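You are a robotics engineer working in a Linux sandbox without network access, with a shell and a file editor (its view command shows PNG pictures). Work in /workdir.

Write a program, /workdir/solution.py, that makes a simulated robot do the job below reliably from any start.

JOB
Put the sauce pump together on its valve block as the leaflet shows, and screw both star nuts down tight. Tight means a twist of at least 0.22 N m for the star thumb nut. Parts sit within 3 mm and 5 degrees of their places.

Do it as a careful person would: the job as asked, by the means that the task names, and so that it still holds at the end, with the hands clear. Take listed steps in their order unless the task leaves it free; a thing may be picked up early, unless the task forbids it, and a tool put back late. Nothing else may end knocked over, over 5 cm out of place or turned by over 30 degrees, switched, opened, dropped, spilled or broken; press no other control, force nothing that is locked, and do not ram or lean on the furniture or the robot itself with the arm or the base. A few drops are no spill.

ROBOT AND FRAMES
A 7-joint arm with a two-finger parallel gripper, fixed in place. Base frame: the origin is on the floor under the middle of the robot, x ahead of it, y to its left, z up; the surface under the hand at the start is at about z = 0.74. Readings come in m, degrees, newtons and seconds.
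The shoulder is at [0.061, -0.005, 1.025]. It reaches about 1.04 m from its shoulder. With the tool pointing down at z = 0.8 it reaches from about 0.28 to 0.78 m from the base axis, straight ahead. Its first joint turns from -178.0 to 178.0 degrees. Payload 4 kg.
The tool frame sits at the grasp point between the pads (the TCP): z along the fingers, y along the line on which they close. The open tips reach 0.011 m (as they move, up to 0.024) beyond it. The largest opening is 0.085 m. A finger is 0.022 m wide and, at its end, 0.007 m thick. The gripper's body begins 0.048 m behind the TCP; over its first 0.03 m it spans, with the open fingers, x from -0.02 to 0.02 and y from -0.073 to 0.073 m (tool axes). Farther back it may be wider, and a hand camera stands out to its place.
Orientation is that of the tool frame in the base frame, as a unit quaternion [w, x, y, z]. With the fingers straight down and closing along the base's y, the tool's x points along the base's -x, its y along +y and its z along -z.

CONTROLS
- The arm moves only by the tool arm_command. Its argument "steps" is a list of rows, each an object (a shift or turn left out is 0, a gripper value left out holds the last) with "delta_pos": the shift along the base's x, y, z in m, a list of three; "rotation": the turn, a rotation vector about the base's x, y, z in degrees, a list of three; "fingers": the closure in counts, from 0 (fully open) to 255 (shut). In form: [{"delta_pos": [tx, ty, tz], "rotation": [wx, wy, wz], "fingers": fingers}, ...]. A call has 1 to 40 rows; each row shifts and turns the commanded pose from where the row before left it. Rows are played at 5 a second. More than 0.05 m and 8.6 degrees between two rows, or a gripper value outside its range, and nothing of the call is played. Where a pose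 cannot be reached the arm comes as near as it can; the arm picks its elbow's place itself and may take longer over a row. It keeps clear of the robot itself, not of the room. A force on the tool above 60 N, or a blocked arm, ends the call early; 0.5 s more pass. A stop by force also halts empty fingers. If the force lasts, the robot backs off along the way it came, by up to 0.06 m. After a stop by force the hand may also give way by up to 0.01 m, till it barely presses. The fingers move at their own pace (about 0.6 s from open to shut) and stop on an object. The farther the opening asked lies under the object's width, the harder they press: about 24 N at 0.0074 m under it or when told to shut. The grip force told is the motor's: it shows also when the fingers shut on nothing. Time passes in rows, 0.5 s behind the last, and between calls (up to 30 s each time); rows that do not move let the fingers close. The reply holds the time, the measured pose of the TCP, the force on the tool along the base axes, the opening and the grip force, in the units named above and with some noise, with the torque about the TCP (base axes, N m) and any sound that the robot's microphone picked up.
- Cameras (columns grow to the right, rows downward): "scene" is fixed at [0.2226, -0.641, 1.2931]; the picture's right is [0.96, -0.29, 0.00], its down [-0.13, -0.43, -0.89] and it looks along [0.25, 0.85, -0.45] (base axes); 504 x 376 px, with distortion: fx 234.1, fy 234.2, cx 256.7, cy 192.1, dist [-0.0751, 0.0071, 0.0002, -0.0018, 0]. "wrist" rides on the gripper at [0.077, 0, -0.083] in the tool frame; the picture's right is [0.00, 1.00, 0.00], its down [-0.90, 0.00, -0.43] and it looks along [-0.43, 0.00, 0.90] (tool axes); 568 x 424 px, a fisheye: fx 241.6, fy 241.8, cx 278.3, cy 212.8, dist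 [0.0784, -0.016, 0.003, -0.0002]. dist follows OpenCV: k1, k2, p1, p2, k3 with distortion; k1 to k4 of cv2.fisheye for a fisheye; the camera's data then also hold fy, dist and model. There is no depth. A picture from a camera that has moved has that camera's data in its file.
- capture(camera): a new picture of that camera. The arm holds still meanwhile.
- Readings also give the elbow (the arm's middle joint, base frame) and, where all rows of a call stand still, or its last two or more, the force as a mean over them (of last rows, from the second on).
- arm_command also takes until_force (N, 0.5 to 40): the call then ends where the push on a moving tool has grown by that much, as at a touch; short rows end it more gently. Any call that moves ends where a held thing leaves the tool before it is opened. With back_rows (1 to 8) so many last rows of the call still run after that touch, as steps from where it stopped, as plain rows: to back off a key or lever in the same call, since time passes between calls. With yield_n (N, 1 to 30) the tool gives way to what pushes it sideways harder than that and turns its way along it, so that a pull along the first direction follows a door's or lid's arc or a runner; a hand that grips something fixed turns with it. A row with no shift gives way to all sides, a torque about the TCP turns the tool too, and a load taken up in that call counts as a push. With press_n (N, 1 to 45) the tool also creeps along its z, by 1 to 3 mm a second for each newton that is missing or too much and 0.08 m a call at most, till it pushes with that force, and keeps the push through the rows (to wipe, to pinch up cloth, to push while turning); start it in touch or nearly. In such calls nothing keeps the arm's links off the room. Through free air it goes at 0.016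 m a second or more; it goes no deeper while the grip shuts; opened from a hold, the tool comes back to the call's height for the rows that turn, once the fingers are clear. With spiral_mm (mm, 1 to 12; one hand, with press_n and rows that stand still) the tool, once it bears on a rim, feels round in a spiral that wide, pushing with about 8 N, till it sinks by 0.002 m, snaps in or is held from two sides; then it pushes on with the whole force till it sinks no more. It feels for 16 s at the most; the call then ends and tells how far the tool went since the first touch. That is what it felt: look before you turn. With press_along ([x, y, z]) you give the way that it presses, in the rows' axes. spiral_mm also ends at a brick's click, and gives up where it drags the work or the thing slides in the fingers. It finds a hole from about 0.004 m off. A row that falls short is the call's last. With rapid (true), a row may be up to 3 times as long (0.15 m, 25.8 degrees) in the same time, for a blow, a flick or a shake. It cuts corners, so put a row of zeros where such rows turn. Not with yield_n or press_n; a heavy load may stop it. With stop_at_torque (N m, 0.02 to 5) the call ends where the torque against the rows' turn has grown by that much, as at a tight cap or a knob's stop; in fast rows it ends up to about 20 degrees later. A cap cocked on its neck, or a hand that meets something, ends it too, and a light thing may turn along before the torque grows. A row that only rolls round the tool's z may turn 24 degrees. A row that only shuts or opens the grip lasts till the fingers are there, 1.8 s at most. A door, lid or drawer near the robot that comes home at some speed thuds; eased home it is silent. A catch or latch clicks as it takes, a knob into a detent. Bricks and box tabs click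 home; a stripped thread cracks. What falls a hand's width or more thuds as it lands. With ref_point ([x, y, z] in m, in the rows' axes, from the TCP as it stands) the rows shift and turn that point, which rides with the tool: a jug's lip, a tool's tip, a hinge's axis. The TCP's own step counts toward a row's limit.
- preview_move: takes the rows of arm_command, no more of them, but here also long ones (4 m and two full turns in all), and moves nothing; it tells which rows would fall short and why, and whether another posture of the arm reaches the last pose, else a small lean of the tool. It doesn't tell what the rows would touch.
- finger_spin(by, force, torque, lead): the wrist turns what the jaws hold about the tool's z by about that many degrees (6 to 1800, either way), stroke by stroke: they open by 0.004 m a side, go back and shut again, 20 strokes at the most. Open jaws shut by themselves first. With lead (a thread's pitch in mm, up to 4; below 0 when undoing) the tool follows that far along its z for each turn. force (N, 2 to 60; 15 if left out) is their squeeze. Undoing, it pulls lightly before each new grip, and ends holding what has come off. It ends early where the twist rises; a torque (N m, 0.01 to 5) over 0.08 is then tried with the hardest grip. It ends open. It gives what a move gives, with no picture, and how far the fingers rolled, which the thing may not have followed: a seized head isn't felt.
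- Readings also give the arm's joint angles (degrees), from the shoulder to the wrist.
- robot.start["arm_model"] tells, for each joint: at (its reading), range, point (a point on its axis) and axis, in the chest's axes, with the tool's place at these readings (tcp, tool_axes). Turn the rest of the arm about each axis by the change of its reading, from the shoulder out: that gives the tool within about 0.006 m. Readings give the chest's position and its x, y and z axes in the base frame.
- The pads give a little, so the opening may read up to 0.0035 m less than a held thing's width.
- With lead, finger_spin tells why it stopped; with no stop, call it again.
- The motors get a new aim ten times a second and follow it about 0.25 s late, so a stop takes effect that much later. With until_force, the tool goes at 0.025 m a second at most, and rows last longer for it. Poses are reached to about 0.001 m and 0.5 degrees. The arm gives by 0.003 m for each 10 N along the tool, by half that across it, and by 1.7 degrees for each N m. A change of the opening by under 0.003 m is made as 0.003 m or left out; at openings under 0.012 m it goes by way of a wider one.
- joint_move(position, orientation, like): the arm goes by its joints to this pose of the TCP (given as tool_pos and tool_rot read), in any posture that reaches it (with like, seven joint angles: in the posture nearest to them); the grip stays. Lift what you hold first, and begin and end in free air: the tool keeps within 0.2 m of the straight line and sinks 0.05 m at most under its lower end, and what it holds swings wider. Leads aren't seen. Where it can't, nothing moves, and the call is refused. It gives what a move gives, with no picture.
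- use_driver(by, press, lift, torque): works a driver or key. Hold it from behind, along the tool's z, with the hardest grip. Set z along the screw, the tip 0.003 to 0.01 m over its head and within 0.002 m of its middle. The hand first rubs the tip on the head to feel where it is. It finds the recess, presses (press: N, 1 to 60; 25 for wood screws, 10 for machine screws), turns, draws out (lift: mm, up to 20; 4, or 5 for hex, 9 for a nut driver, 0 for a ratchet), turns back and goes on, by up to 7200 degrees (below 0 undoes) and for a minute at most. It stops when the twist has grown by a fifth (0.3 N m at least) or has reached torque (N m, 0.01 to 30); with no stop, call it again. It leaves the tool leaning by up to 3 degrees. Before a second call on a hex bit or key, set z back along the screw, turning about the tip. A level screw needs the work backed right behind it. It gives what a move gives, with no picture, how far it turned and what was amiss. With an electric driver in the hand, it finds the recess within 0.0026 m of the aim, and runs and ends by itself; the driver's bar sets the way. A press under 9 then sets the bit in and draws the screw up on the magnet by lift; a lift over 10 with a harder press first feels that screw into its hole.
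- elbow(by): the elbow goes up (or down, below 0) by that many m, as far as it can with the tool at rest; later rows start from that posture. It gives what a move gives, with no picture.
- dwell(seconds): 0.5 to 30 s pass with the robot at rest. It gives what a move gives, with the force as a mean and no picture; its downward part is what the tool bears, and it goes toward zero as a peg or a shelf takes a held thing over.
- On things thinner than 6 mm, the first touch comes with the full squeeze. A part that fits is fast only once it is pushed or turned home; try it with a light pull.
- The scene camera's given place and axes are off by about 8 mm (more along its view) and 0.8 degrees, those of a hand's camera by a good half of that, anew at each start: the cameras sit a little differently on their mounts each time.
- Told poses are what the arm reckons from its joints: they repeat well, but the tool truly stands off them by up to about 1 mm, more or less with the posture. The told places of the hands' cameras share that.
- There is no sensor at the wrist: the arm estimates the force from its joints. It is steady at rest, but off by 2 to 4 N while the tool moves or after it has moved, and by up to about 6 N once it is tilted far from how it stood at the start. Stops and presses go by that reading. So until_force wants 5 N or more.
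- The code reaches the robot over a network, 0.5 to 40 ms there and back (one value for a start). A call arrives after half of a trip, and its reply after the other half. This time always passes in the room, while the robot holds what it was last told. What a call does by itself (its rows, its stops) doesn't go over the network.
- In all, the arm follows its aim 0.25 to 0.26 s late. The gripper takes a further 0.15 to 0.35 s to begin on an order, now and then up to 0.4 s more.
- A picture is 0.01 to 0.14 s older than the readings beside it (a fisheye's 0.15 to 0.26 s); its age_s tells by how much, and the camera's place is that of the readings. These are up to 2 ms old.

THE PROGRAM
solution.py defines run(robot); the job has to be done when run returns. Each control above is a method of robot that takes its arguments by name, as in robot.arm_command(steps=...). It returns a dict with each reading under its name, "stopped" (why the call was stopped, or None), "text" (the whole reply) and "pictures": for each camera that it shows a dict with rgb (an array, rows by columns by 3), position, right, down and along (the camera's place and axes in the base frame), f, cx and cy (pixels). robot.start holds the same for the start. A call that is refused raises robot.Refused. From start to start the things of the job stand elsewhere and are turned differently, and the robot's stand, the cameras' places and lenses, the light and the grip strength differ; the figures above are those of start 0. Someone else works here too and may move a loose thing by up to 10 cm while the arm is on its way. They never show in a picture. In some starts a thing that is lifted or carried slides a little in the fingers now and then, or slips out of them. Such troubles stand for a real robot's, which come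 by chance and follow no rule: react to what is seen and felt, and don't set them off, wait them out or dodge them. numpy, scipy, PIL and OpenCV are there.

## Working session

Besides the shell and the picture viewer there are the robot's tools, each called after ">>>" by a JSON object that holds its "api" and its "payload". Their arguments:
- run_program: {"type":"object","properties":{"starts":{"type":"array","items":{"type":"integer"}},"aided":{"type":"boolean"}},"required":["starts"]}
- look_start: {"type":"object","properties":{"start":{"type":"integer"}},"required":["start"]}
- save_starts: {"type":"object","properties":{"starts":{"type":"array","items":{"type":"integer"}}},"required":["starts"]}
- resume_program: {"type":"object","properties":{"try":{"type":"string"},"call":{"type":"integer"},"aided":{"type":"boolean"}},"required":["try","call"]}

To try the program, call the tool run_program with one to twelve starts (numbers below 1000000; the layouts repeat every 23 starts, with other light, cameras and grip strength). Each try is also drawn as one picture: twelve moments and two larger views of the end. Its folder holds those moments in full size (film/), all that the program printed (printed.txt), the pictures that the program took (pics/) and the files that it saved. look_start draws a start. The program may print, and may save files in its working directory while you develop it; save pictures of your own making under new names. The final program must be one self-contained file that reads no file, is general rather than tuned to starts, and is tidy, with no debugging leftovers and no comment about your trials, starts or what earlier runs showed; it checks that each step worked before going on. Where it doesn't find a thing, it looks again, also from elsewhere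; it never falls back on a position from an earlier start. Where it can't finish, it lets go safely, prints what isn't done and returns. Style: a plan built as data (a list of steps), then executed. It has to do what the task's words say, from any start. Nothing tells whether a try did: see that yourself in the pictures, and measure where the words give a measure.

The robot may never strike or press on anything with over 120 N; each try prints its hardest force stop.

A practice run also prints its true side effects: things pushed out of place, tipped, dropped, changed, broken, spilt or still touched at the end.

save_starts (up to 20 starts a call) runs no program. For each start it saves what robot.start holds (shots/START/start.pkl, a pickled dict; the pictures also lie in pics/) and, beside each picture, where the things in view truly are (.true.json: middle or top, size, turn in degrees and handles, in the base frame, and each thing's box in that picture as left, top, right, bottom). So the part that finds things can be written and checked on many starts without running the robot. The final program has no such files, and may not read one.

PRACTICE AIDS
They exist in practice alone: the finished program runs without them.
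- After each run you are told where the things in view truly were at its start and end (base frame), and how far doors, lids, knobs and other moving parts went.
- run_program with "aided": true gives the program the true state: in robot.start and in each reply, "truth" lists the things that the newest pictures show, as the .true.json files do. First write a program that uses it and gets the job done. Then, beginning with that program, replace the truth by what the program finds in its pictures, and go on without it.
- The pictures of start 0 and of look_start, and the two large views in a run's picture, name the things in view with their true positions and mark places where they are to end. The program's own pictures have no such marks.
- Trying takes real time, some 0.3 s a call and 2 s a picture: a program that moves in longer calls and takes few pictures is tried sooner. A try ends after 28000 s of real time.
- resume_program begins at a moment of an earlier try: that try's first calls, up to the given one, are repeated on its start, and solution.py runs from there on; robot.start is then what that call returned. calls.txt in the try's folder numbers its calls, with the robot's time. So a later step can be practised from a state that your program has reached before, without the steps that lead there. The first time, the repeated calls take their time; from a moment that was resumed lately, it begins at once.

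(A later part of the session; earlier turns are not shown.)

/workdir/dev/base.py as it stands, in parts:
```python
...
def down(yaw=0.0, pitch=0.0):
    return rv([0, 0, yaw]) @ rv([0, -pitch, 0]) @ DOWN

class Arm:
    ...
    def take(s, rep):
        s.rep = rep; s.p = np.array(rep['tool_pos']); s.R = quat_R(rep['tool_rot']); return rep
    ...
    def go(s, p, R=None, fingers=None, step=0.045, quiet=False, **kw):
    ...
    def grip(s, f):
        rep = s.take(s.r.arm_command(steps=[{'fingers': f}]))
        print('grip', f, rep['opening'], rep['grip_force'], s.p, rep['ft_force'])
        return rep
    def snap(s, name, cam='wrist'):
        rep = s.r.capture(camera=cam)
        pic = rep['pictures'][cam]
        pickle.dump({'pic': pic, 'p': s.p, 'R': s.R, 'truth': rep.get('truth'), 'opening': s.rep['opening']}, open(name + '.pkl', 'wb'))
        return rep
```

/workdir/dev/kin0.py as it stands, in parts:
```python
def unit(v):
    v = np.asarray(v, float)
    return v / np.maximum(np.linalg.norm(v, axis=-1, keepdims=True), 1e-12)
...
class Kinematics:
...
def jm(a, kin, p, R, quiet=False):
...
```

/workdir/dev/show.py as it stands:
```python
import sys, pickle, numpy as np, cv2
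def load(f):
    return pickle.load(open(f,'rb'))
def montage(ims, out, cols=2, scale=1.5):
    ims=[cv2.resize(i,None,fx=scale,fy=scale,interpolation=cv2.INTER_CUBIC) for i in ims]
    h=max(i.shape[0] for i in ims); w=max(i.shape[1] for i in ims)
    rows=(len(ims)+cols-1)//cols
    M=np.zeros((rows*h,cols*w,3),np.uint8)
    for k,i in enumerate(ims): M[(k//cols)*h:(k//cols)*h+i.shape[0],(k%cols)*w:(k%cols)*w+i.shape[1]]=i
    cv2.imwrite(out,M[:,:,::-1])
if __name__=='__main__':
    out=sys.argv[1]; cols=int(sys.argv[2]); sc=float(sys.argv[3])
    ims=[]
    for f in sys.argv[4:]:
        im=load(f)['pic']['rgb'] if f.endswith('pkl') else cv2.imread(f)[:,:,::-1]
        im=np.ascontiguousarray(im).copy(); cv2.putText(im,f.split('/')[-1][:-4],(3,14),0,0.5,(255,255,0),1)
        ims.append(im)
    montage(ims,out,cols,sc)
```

View /workdir/view/a.png

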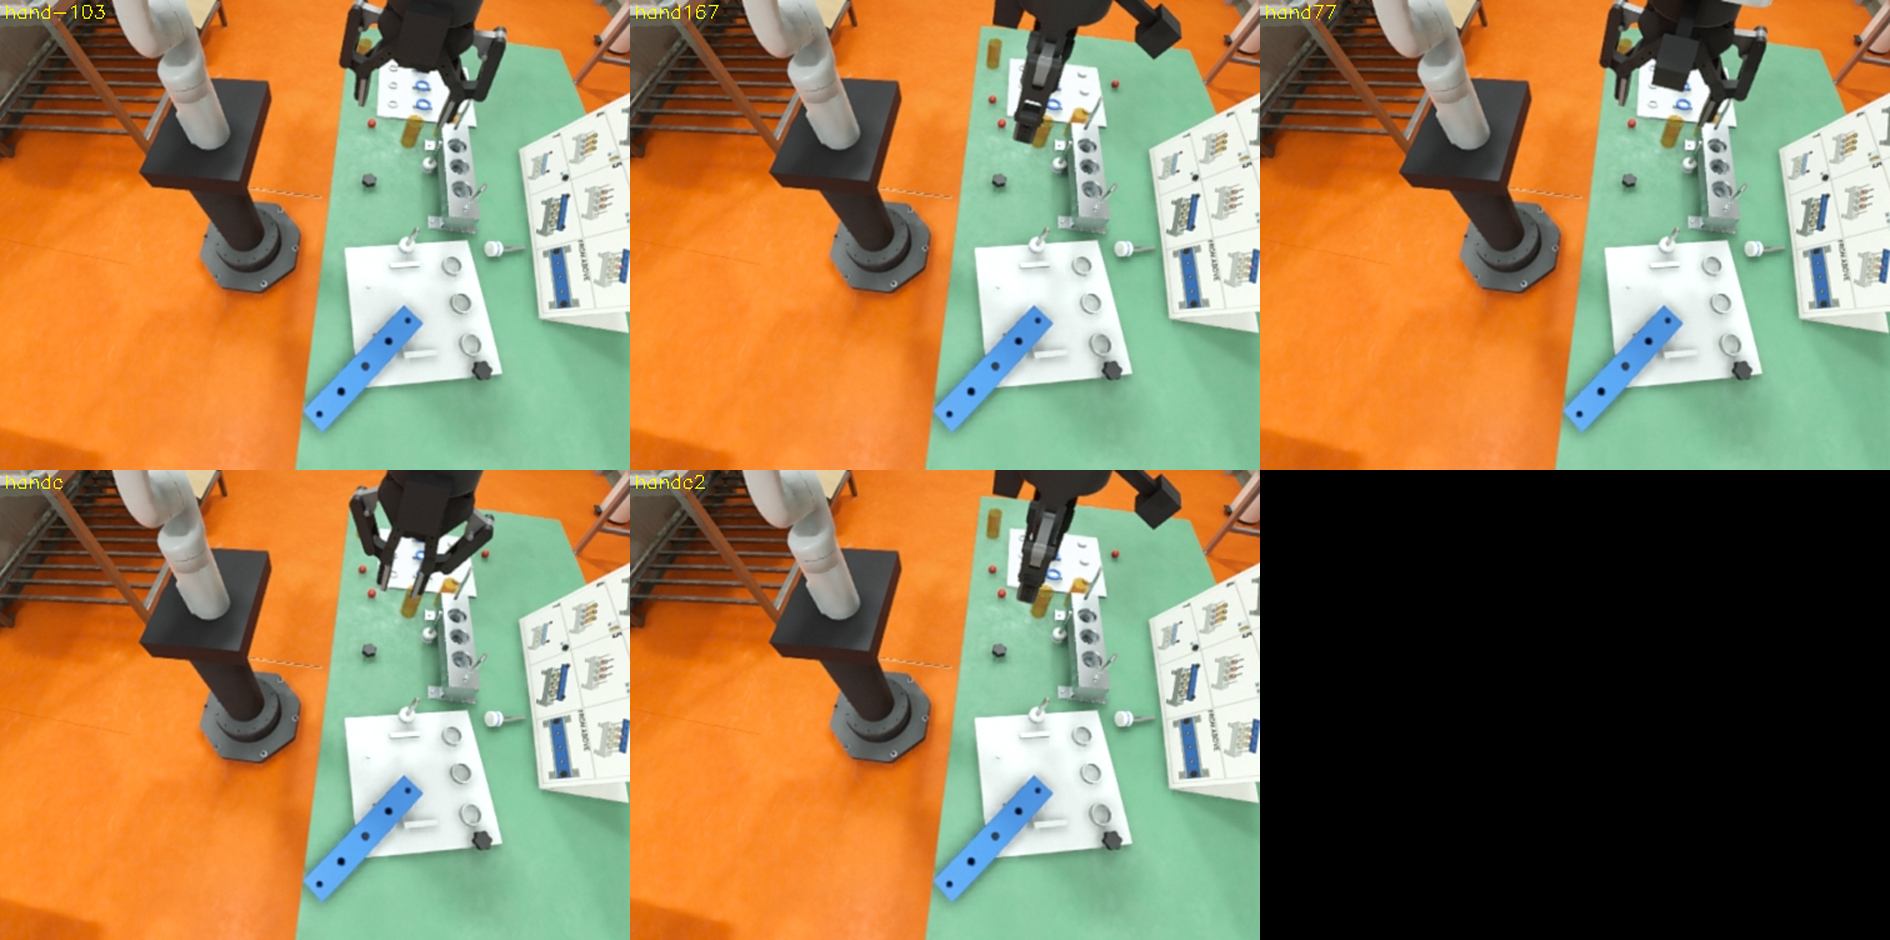

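```bash
cd /workdir
cat dev/base.py dev/kin0.py > solution.py; cat >> solution.py <<'EOF'

def run(robot):
    import sys; sys.stdout = open('log.txt', 'w', buffering=1)
    np.set_printoptions(suppress=True,precision=4,linewidth=200)
    a = Arm(robot); kin = Kinematics(robot.start)
    cam = robot.start['pictures']['scene']
    P = cam['position'] + cam['along'] * 0.36 + cam['down'] * 0.1
    for k, (x, y) in enumerate([(cam['right'], -cam['along']), (-cam['along'], -cam['right'])]):
        R = np.stack([x, y, cam['down']], 1)
        if np.linalg.det(R) < 0: R[:, 1] *= -1
        R = Rot.from_matrix(R).as_matrix()
        if jm(a, kin, P, R): a.snap('hand%d' % k, 'scene')
    a.grip(170); a.snap('hand2', 'scene'); a.grip(0)
    jm(a, kin, np.array([0.5, 0, 1.05]), down(90))
    def view(name, T, dist, yaw, pitch):
        R = down(yaw, pitch)
        p = np.array(T) - dist * (R @ unit([-0.43, 0, 0.9])) - R @ [0.077, 0, -0.083]
        if a.p[2] < 0.98: a.go([*a.p[:2], 0.99], quiet=True)
        if jm(a, kin, np.array([*p[:2], max(p[2], 0.99)]), R) is None: return
        if p[2] < 0.99: a.go(p, R, quiet=True)
        a.take(robot.arm_command(steps=[{}] * 2))
        a.snap(name)
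    B = [0.65, 0.13, 0.80]
    n = 0
    for d, yaw, pit in [(.25, 90, 0), (.26, 90, 20), (.25, 140, 0), (.25, 180, 0), (.25, -130, 0), (.25, -90, 0), (.25, -90, -25), (.25, -40, 0), (.26, -20, 20), (.29, -15, 45), (.16, -5, 0), (.19, -5, -25), (.25, 45, 10)]:
        view('b%02d' % n, B, d, yaw, pit); n += 1
    for name, T, L in [('p', [0.481, -0.001, 0.78], [(.19, 90, 0), (.2, 90, 35), (.19, 180, 0), (.2, -90, 20)]),
                       ('c', [0.43, 0.256, 0.78], [(.18, -90, 0), (.19, -60, 35), (.18, 150, 0), (.18, 90, 10)]),
                       ('r', [0.616, 0.432, 0.76], [(.15, 90, 0), (.16, 70, 35), (.15, -150, 0), (.15, -80, 0), (.3, -80, -20)]),
                       ('n', [0.431, -0.32, 0.76], [(.14, -90, 0), (.16, -70, 40), (.14, 150, 0), (.14, 60, 0)]),
                       ('y', [0.527, -0.19, 0.77], [(.2, 10, 0), (.2, 90, 10), (.2, 180, 0), (.3, -90, -20)])]:
        for k, (d, yaw, pit) in enumerate(L):
            view('%s%02d' % (name, k), T, d, yaw, pit)
    a.go([*a.p[:2], 1.0], quiet=True)
EOF
```

```text
(no output)
```

>>> {"api": "run_program", "payload": {"starts": [0], "aided": true}}

```text
start 0: the program ran to its end; ended at 238 s after 158 calls; force stops 0; side effects: none; picture: runs/005_start0/film.png
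truly, at the start (base frame, m): valve ball middle [0.419, 0.414, 0.751], turned 83.0 degrees; seal ring middle [0.621, 0.507, 0.76], turned 86.0 degrees; pump cylinder middle [0.43, 0.256, 0.775], turned -104.0 degrees; piston middle [0.481, -0.001, 0.784], turned 176.0 degrees; valve ball middle [0.494, 0.343, 0.759], turned 117.0 degrees; seal ring middle [0.616, 0.432, 0.76], turned 86.0 degrees; pump cylinder middle [0.515, 0.204, 0.775], turned -122.0 degrees; piston middle [0.531, 0.076, 0.784], turned -159.0 degrees; seal ring middle [0.612, 0.357, 0.76], turned 86.0 degrees; pump cylinder middle [0.746, 0.242, 0.775], turned 21.0 degrees; piston middle [0.813, -0.115, 0.784], turned -96.0 degrees; yoke bar middle [0.527, -0.19, 0.765], turned -88.0 degrees; star thumb nut middle [0.729, -0.056, 0.75], turned 40.0 degrees; star thumb nut middle [0.431, -0.32, 0.758], turned -137.0 degrees; piston drain board middle [0.542, -0.189, 0.75], turned -88.0 degrees
truly, at the end (base frame, m): valve ball middle [0.419, 0.414, 0.751], turned 83.0 degrees; pump cylinder middle [0.43, 0.256, 0.775], turned -104.0 degrees; piston middle [0.481, -0.001, 0.784], turned 176.0 degrees; valve ball middle [0.494, 0.343, 0.759], turned 117.0 degrees; seal ring middle [0.616, 0.432, 0.76], turned 86.0 degrees; pump cylinder middle [0.515, 0.204, 0.775], turned -122.0 degrees; piston middle [0.531, 0.076, 0.784], turned -159.0 degrees; valve ball middle [0.757, 0.164, 0.751], turned 42.0 degrees; seal ring middle [0.612, 0.357, 0.76], turned 86.0 degrees; pump cylinder middle [0.746, 0.242, 0.775], turned 21.0 degrees; piston middle [0.813, -0.115, 0.784], turned -96.0 degrees; yoke bar middle [0.527, -0.19, 0.765], turned -88.0 degrees; star thumb nut middle [0.729, -0.056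, 0.75], turned 40.0 degrees; star thumb nut middle [0.431, -0.32, 0.758], turned -137.0 degrees; piston drain board middle [0.542, -0.189, 0.75], turned -88.0 degrees
```

```bash
cd /workdir; d=$(ls -d runs/* | tail -1); echo $d; grep -v "^jm.*None" $d/log.txt; ls $d/*.pkl | xargs -n1 basename | tr '\n' ' '; python3 dev/show.py view/a.png 3 1.25 $d/hand*.pkl $d/b0[1469].pkl $d/b1[01].pkl;  python3 dev/show.py view/b.png 3 1.1 $d/{p00,p01,c00,c01,r00,r01,n00,n01,y00}.pkl
```

```text
runs/005_start0
grip 170 0.0281 0.0 [ 0.3013 -0.3766  1.0411] [-0.5, 0.1, -0.3]
grip 0 0.0853 0.1 [ 0.3013 -0.3766  1.0411] [-0.7, 0.1, -0.2]
no ik [0.6828 0.1271 0.99  ]
no ik [0.616  0.4443 0.99  ]
no ik [0.6053 0.4258 0.99  ]
no ik [0.6181 0.4199 0.99  ]
b00.pkl b01.pkl b02.pkl b03.pkl b04.pkl b05.pkl b06.pkl b07.pkl b08.pkl b09.pkl b10.pkl b12.pkl c00.pkl c01.pkl c02.pkl c03.pkl hand0.pkl hand1.pkl hand2.pkl n00.pkl n01.pkl n02.pkl n03.pkl p00.pkl p01.pkl p02.pkl p03.pkl r01.pkl r04.pkl y00.pkl y01.pkl y02.pkl y03.pkl Traceback (most recent call last):
  File "/workdir/dev/show.py", line 15, in <module>
    im=load(f)['pic']['rgb'] if f.endswith('pkl') else cv2.imread(f)[:,:,::-1]
       ~~~~^^^
  File "/workdir/dev/show.py", line 3, in load
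    return pickle.load(open(f,'rb'))
                       ~~~~^^^^^^^^
FileNotFoundError: [Errno 2] No such file or directory: 'runs/005_start0/r00.pkl'
```

```bash
cd /workdir; d=runs/005_start0; python3 dev/show.py view/a.png 3 1.15 $d/hand*.pkl $d/b0[1469].pkl $d/b1[02].pkl;  python3 dev/show.py view/b.png 3 1.15 $d/{p00,p01,c00,c01,r04,r01,n00,n01,y00}.pkl
```

```text
(no output)
```

View /workdir/view/a.png

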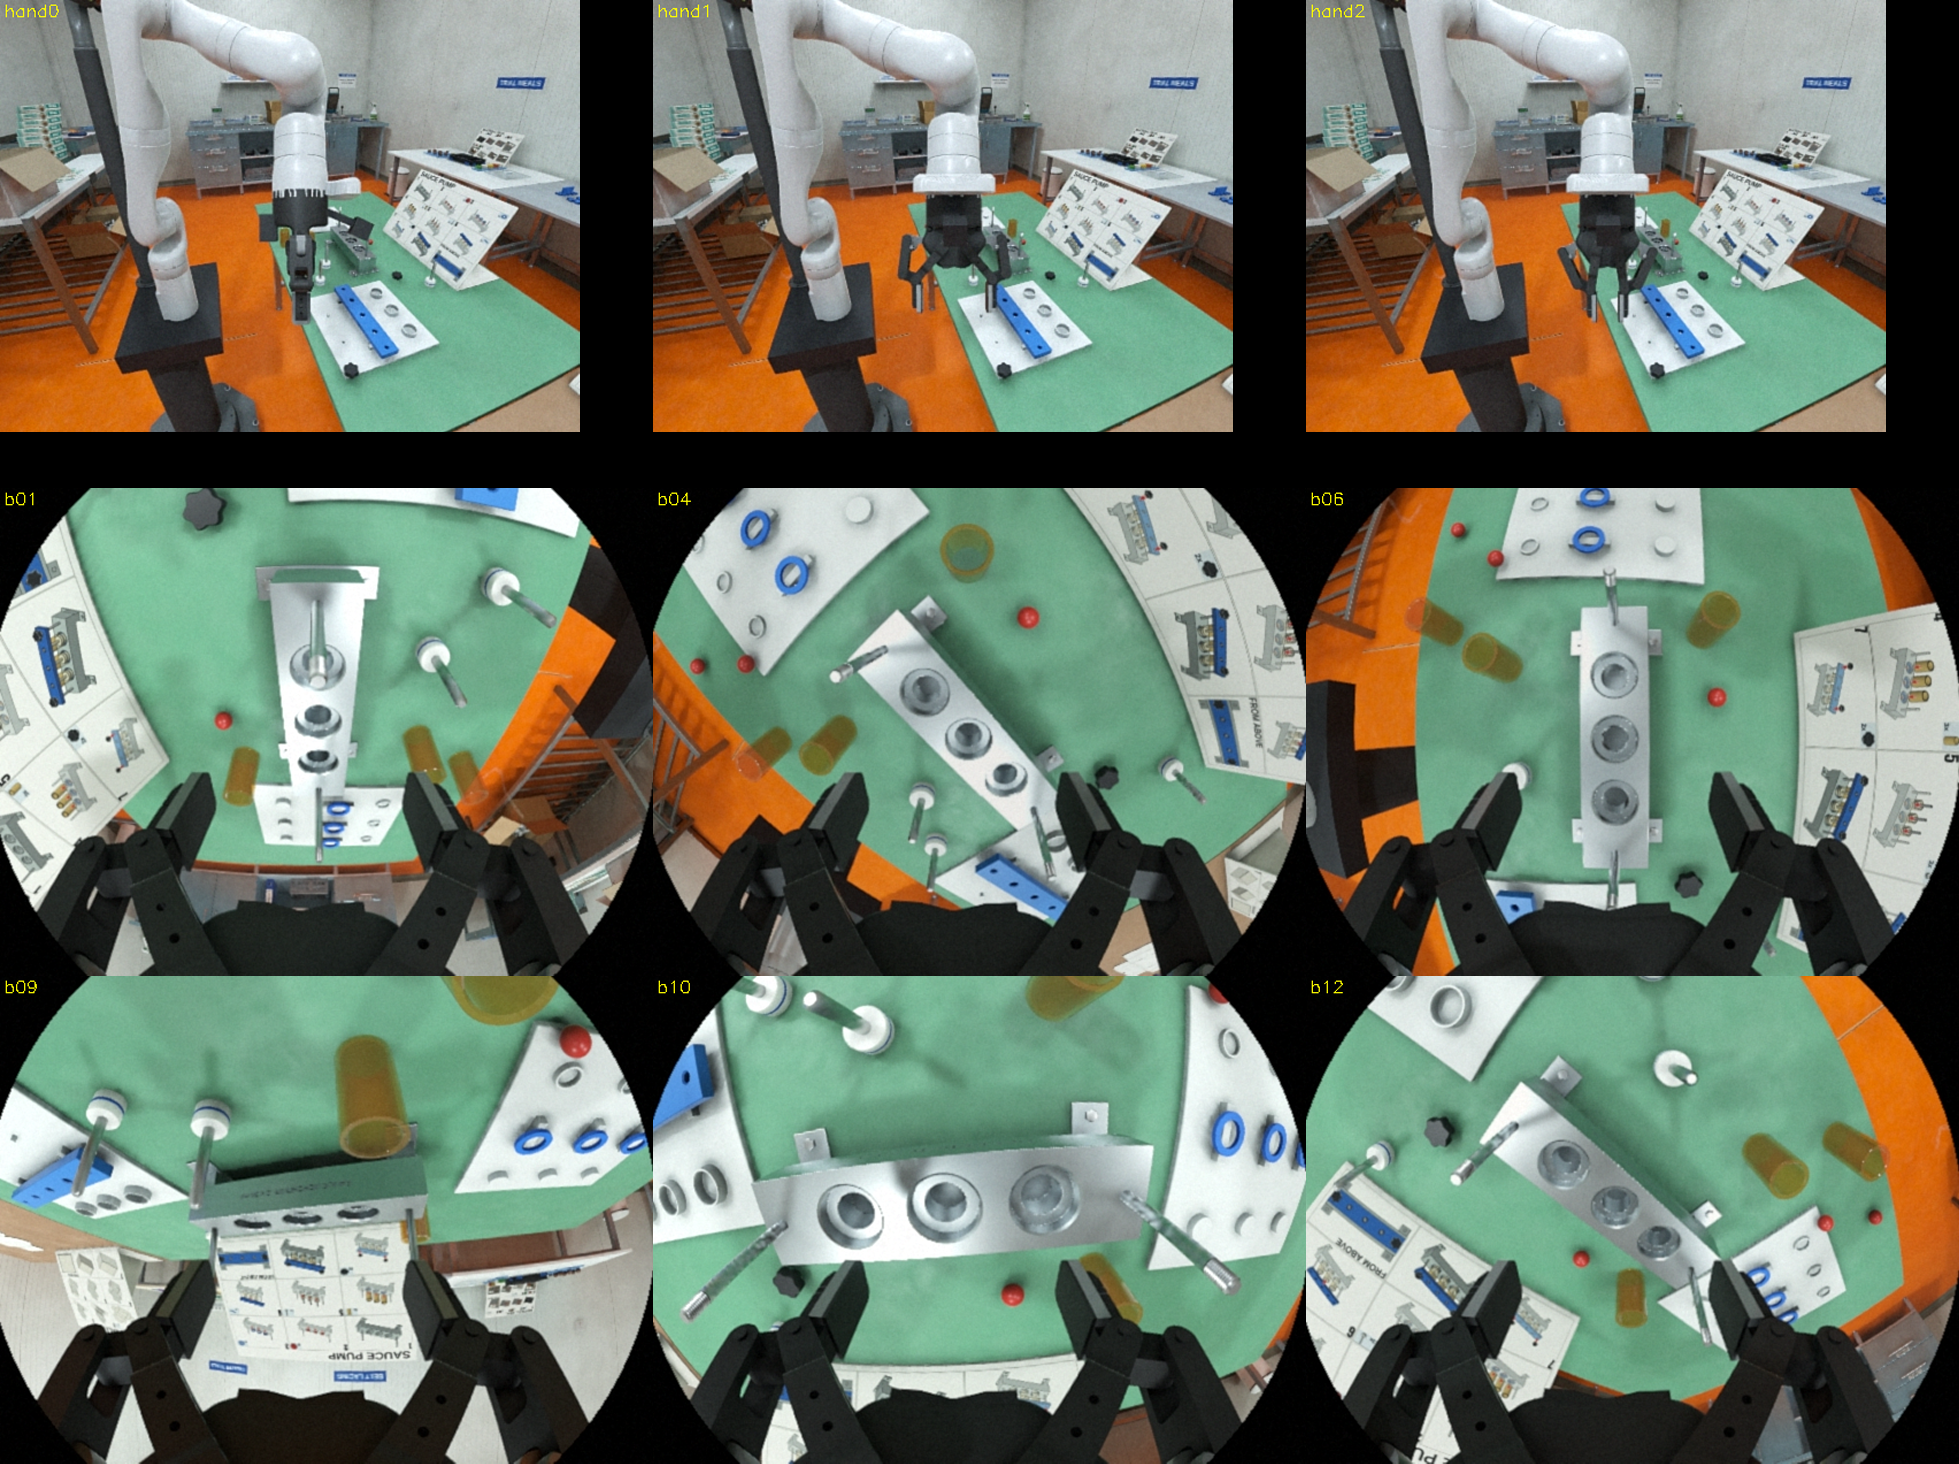

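View /workdir/view/b.png

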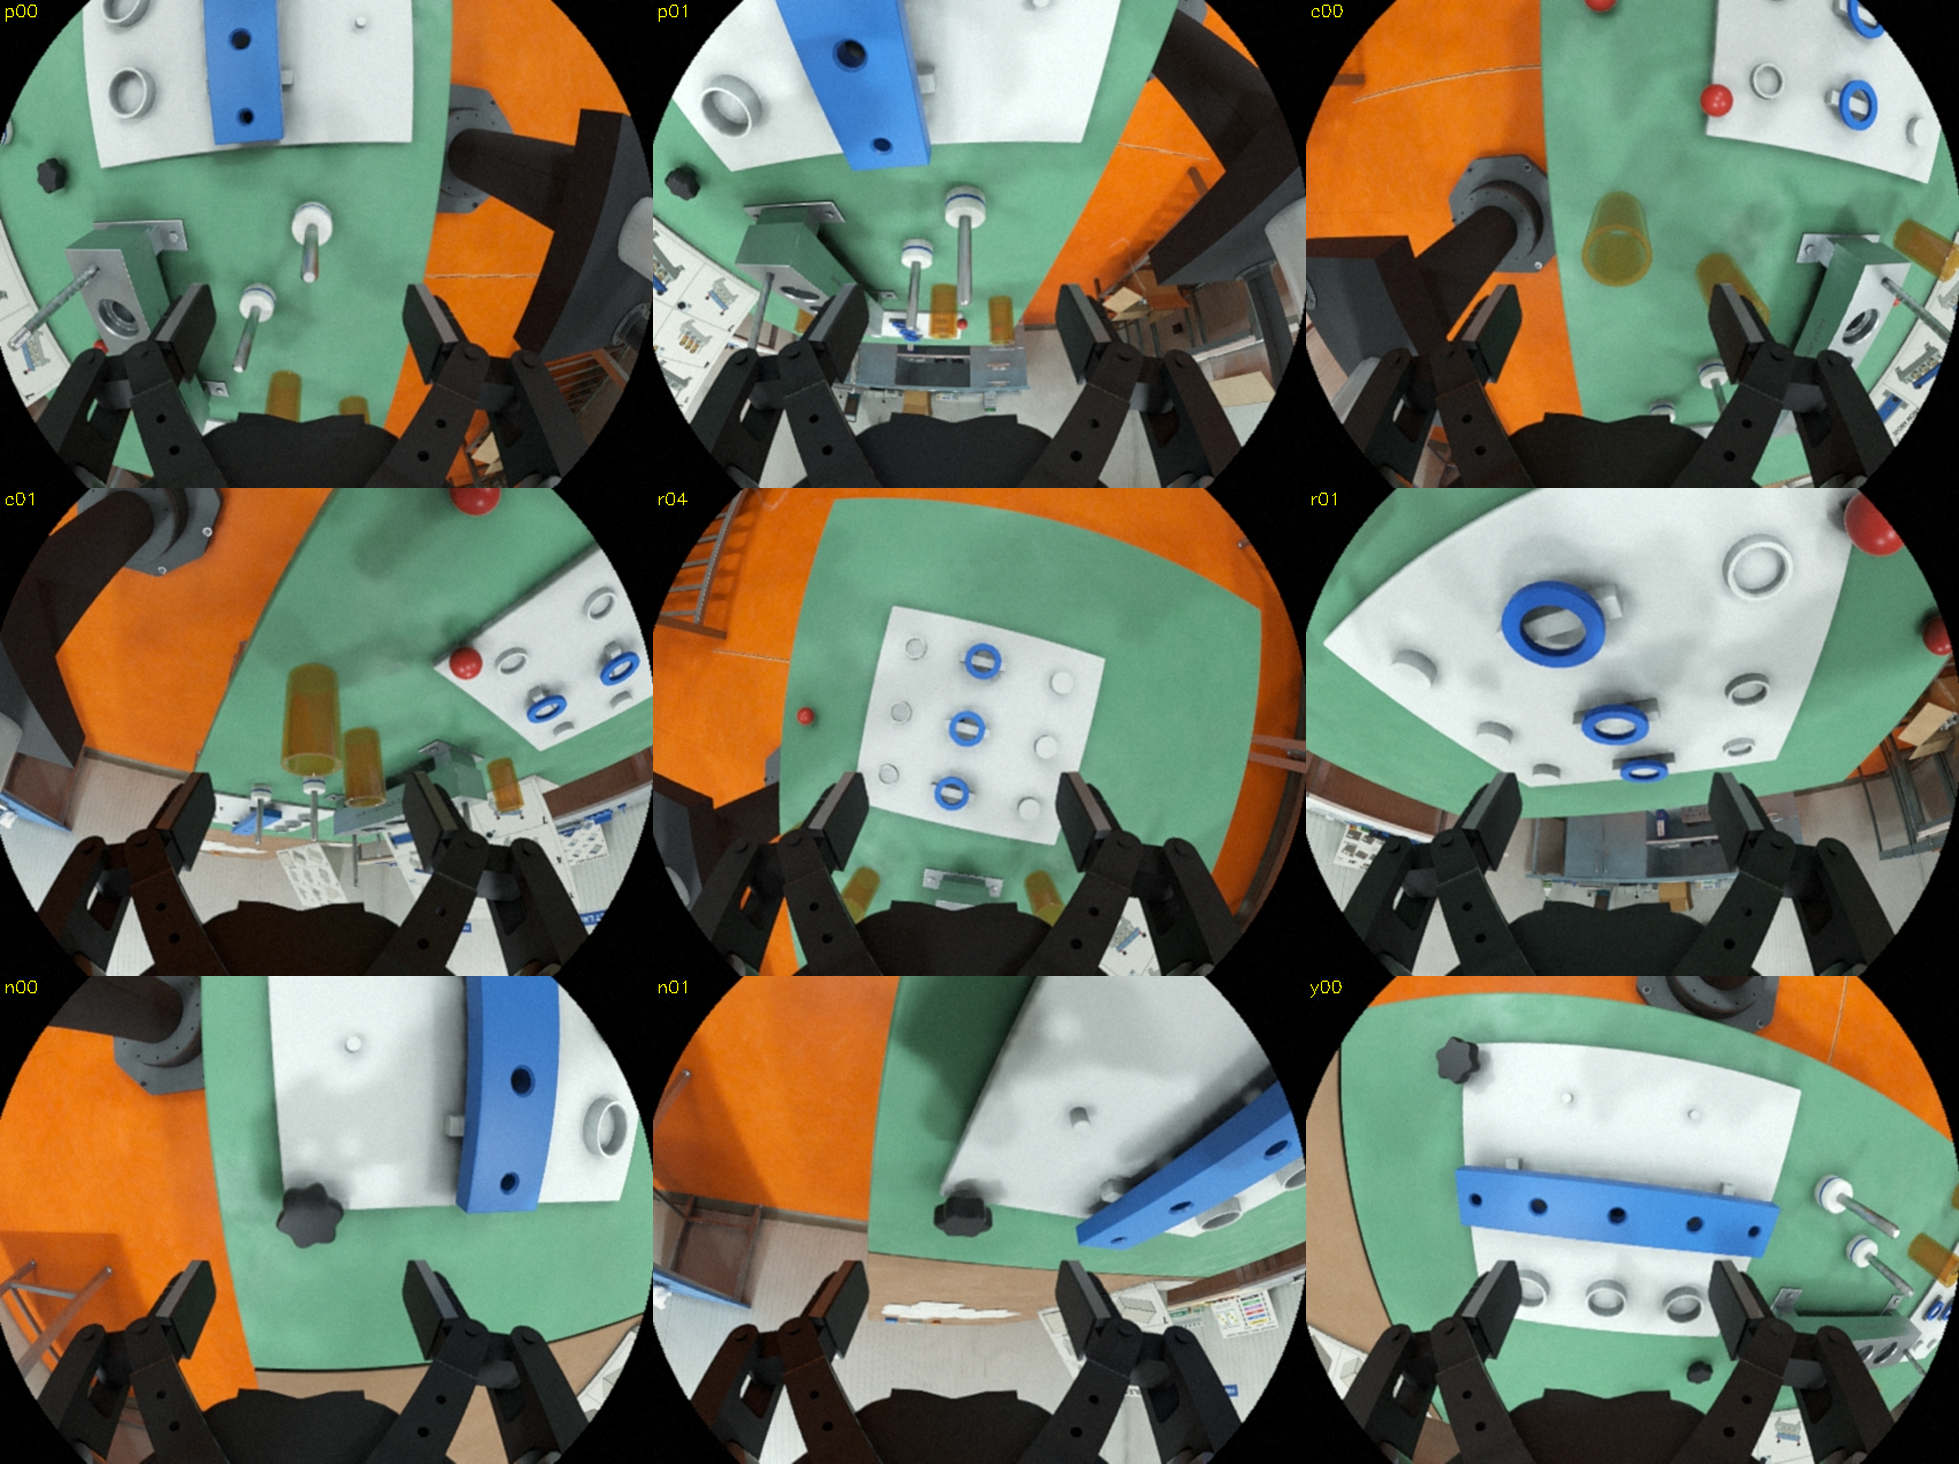

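```bash
cd /workdir; mkdir -p src; cat > src/a_head.py <<'EOF'
import itertools
import math
from dataclasses import dataclass

import cv2
import numpy as np
from scipy.spatial.transform import Rotation

MM = 0.001
X, Y, Z = np.eye(3)


# ---------------------------------------------------------------- poses

def unit(v):
    v = np.asarray(v, float)
    return v / np.maximum(np.linalg.norm(v, axis=-1, keepdims=True), 1e-12)


def wrap(degrees):
    return (degrees + 180.0) % 360.0 - 180.0


def turn(axis, degrees):
    return Rotation.from_rotvec(unit(axis) * math.radians(degrees)).as_matrix()


def angle(a, b):
    return math.degrees(math.acos(np.clip(unit(a) @ unit(b), -1, 1)))


def swing(a, b):
    """The smallest rotation that takes direction a to direction b."""
    axis = np.cross(a, b)
    if np.linalg.norm(axis) < 1e-9:
        axis = np.cross(a, X if abs(unit(a)[0]) < 0.9 else Y)
    return turn(axis, angle(a, b))


def heading(v):
    return math.degrees(math.atan2(v[1], v[0]))


class Pose:
    """A rigid placement: position p and rotation matrix R."""

    def __init__(self, p=(0, 0, 0), R=np.eye(3)):
        self.p, self.R = np.array(p, float), np.array(R, float)

    def __matmul__(self, other):
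        return Pose(self.p + self.R @ other.p, self.R @ other.R)

    def inverse(self):
        return Pose(-self.p @ self.R, self.R.T)

    def out(self, points):
        return points @ self.R.T + self.p

    def into(self, points):
        return (points - self.p) @ self.R

    def shifted(self, by):
        return Pose(self.p + by, self.R)

    def nudged(self, twist):
        return Pose(self.p + twist[:3], Rotation.from_rotvec(twist[3:]).as_matrix() @ self.R)

    def twist_from(self, other):
        return np.r_[self.p - other.p, Rotation.from_matrix(self.R @ other.R.T).as_rotvec()]

    @property
    def axis(self):
        return self.R[:, 2]


EOF
cat > src/b_solids.py <<'EOF'
# ---------------------------------------------------------------- solids

def spread(a, b, step):
    n = max(2, round(abs(b - a) / step + 0.01))
    return a + (b - a) * (np.arange(n) + 0.5) / n


def circle(x, y, z, radius, step):
    a = spread(0, 2 * math.pi, min(step / radius, 0.6))
    ring = np.stack([np.cos(a), np.sin(a), 0 * a], 1)
    return ring * radius + [x, y, z], np.cross(Z, ring)


def segment(a, b, step):
    a, b = np.asarray(a, float), np.asarray(b, float)
    along = spread(0, 1, step / np.linalg.norm(b - a))[:, None]
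    return a + along * (b - a), np.tile(unit(b - a), (len(along), 1))


def slab(origin, ray, low, high):
    ray = np.where(np.abs(ray) < 1e-9, 1e-9, ray)
    a, b = (low - origin) / ray, (high - origin) / ray
    return np.minimum(a, b), np.maximum(a, b)


def chord(offset, ray, radius):
    a = np.maximum((ray * ray).sum(-1), 1e-12)
    middle = -(offset * ray).sum(-1) / a
    half = np.sqrt(np.maximum(middle**2 - ((offset * offset).sum(-1) - radius**2) / a, 0))
    return middle - half, middle + half


class Rod:
    """An upright cylinder, given in mm. `shows` names its visible edges: top, bottom, sides."""

    def __init__(self, diameter, bottom, top, x=0.0, y=0.0, shows='tbs'):
        self.radius, self.bottom, self.top = diameter * MM / 2, bottom * MM, top * MM
        self.centre, self.shows = np.array([x, y]) * MM, shows

    def edges(self, step):
        return [circle(*self.centre, z, self.radius, step)
                for z, letter in ((self.top, 't'), (self.bottom, 'b')) if letter in self.shows]

    def flanks(self, eye, step):
        if 's' not in self.shows:
            return []
        to_eye = eye[:2] - self.centre
        facing = math.atan2(to_eye[1], to_eye[0])
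        half = math.acos(min(self.radius / max(np.hypot(*to_eye), 1e-6), 1))
        feet = [self.centre + self.radius * np.array([math.cos(a), math.sin(a)])
                for a in (facing - half, facing + half)]
        return [segment([*foot, self.bottom], [*foot, self.top], step) for foot in feet]

    def crossing(self, origin, ray, grow):
        a, b = chord(origin[:, :2] - self.centre, ray[:, :2], self.radius + grow)
        c, d = slab(origin[:, 2], ray[:, 2], self.bottom - grow, self.top + grow)
        return np.maximum(a, c), np.minimum(b, d)

    def skin(self, step):
        wall = [(self.radius, z) for z in np.linspace(self.bottom, self.top, 2 + int((self.top - self.bottom) / step))]
        caps = [(r, z) for r in spread(0, self.radius, step) for z in (self.bottom, self.top)]
        return np.vstack([circle(*self.centre, z, r, step)[0] for r, z in wall + caps])


class Box:
    """A cuboid given by its x, y and z ranges in mm; `shows` may name its top, bottom and side edges."""

    def __init__(self, x, y, z, shows='tbs', pose=Pose()):
        self.low, self.high = np.sort(np.array([x, y, z], float) * MM).T
        self.shows, self.pose = shows, pose

    def edges(self, step):
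        (x0, y0, z0), (x1, y1, z1) = self.low, self.high
        corners = [(x0, y0), (x1, y0), (x1, y1), (x0, y1)]
        ends = [((*a, z), (*b, z)) for z, letter in ((z1, 't'), (z0, 'b')) if letter in self.shows
                for a, b in zip(corners, corners[1:] + corners[:1])]
        ends += [((*a, z0), (*a, z1)) for a in corners if 's' in self.shows]
        return [segment(*self.pose.out(np.array(pair)), step) for pair in ends]

    def flanks(self, eye, step):
        return []

    def crossing(self, origin, ray, grow):
        a, b = slab(self.pose.into(origin), ray @ self.pose.R, self.low - grow, self.high + grow)
        return a.max(1), b.min(1)

    def skin(self, step):
        ticks = [np.linspace(a, b, 2 + int((b - a) / step)) for a, b in zip(self.low, self.high)]
        faces = [np.stack(np.meshgrid(*[t[[0, -1]] if i == k else t for i, t in enumerate(ticks)]), -1)
                 for k in range(3)]
        return self.pose.out(np.vstack([face.reshape(-1, 3) for face in faces]))


class Sphere:
    def __init__(self, diameter):
        self.radius = diameter * MM / 2

    def edges(self, step):
        return []

    def flanks(self, eye, step):
        sine = self.radius / np.linalg.norm(eye)
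        points, tangents = circle(0, 0, self.radius * sine, self.radius, step)
        R = swing(Z, eye)
        return [((points * [math.sqrt(1 - sine**2), math.sqrt(1 - sine**2), 1]) @ R.T, tangents @ R.T)]

    def crossing(self, origin, ray, grow):
        return chord(origin, ray, self.radius + grow)

    def skin(self, step):
        return self.radius * unit(Box((-9, 9), (-9, 9), (-9, 9)).skin(step))


class Star(Rod):
    """A six-lobed knob with a lobe along x."""

    def __init__(self, diameter, waist, bottom, top):
        super().__init__(diameter, bottom, top, shows='tb')
        self.depth = (diameter - waist) * MM / 2

    def edges(self, step):
        a = spread(0, 2 * math.pi, math.pi / 24)
        radius = self.radius - self.depth * (1 - np.cos(6 * a)) / 2
        rim = np.stack([radius * np.cos(a), radius * np.sin(a), 0 * a], 1)
        tangents = unit(np.roll(rim, -1, 0) - np.roll(rim, 1, 0))
        return [(rim + z * Z, tangents) for z in (self.top, self.bottom)]

    def crossing(self, origin, ray, grow):
        a, b = chord(origin[:, :2], ray[:, :2], self.radius + grow - (self.depth if grow <= 0 else 0))
        c, d = slab(origin[:, 2], ray[:, 2], self.bottom - grow, self.top + grow)
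        return np.maximum(a, c), np.minimum(b, d)


class Shape:
    """A union of solids with holes bored into them."""

    def __init__(self, solids, holes=(), step=2 * MM):
        self.solids, self.holes, self.step = solids, holes, step
        self.edges = [edge for piece in (*solids, *holes) for edge in piece.edges(step)]
        self.skin = np.vstack([solid.skin(max(2 * MM, step / 2)) for solid in solids])
        self.reach = np.linalg.norm(self.skin, axis=1).max()

    def outline(self, eye):
        """Points and tangents of all edges as seen from eye, hidden ones included."""
        lines = self.edges + [line for solid in self.solids for line in solid.flanks(eye, self.step)]
        return np.vstack([line[0] for line in lines]), np.vstack([line[1] for line in lines])

    def hides(self, points, eye, grow=-0.1 * MM):
        """Which of the points cannot be seen from eye for this shape."""
        ray, far = unit(eye - points), np.linalg.norm(eye - points, axis=1)
        gaps = [hole.crossing(points, ray, -grow) for hole in self.holes]
        hidden = np.zeros(len(points), bool)
        for solid in self.solids:
            near, end = solid.crossing(points, ray, grow)
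            near, end = np.maximum(near, 0), np.minimum(end, far)
            inside = end - near
            for a, b in gaps:
                inside -= np.maximum(np.minimum(b, end) - np.maximum(a, near), 0)
            hidden |= inside > 0.1 * MM
        return hidden


EOF
cat > dev/lib.py <<'EOF'
import glob, pickle, sys, os, time, json
_src = ''.join(open(f).read() for f in sorted(glob.glob('/workdir/src/*.py')))
open('/tmp/_all.py','w').write(_src)
exec(compile(_src, '/tmp/_all.py', 'exec'))
np.set_printoptions(suppress=True, precision=4, linewidth=200)
def load(f): return pickle.load(open(f, 'rb'))
def montage(ims, out, cols=2, scale=1.0):
    ims=[cv2.resize(i,None,fx=scale,fy=scale,interpolation=cv2.INTER_CUBIC) if scale!=1 else i for i in ims]
    h=max(i.shape[0] for i in ims); w=max(i.shape[1] for i in ims)
    rows=(len(ims)+cols-1)//cols
    M=np.zeros((rows*h,cols*w,3),np.uint8)
    for k,i in enumerate(ims): M[(k//cols)*h:(k//cols)*h+i.shape[0],(k%cols)*w:(k%cols)*w+i.shape[1]]=i
    cv2.imwrite(out,M[:,:,::-1])
EOF
cat > /tmp/h.py <<'EOF'
exec(open('dev/lib.py').read())
ims=[]
for n,ax in [(0,0),(1,1),(2,1)]:
    d=load(f'runs/005_start0/hand{n}.pkl'); pic=d['pic']; T=Pose(d['p'],d['R'])
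    a,z=np.meshgrid(np.arange(-110,110,1/3),np.arange(-260,40,1/3))
    L=np.zeros(a.shape+(3,)); L[...,ax]=a*MM; L[...,2]=z*MM
    C=(T.out(L)-pic['position'])@np.stack([pic['right'],pic['down'],pic['along']],1)
    K=np.array([[pic['f'],0,pic['cx']],[0,pic['fy'],pic['cy']],[0,0,1]])
    uv=cv2.projectPoints(C.reshape(-1,3),np.zeros(3),np.zeros(3),K,pic['dist'])[0].reshape(a.shape+(2,)).astype(np.float32)
    im=cv2.remap(pic['rgb'],uv[...,0],uv[...,1],cv2.INTER_CUBIC)
    im=(255*(im/255.)**0.6).astype(np.uint8)
    for g in range(-100,110,20):
        cv2.line(im,((g+110)*3,0),((g+110)*3,900),(255,255,0),1); cv2.putText(im,str(g),((g+110)*3+2,12),0,0.4,(255,0,255),1)
    for g in range(-240,40,20):
        cv2.line(im,(0,(g+260)*3),(660,(g+260)*3),(255,255,0),1); cv2.putText(im,str(g),(2,(g+260)*3-2),0,0.4,(0,0,255),1)
    ims.append(im)
montage(ims,'view/a.png',3)
EOF
python3 /tmp/h.py
```

```text
(no output)
```

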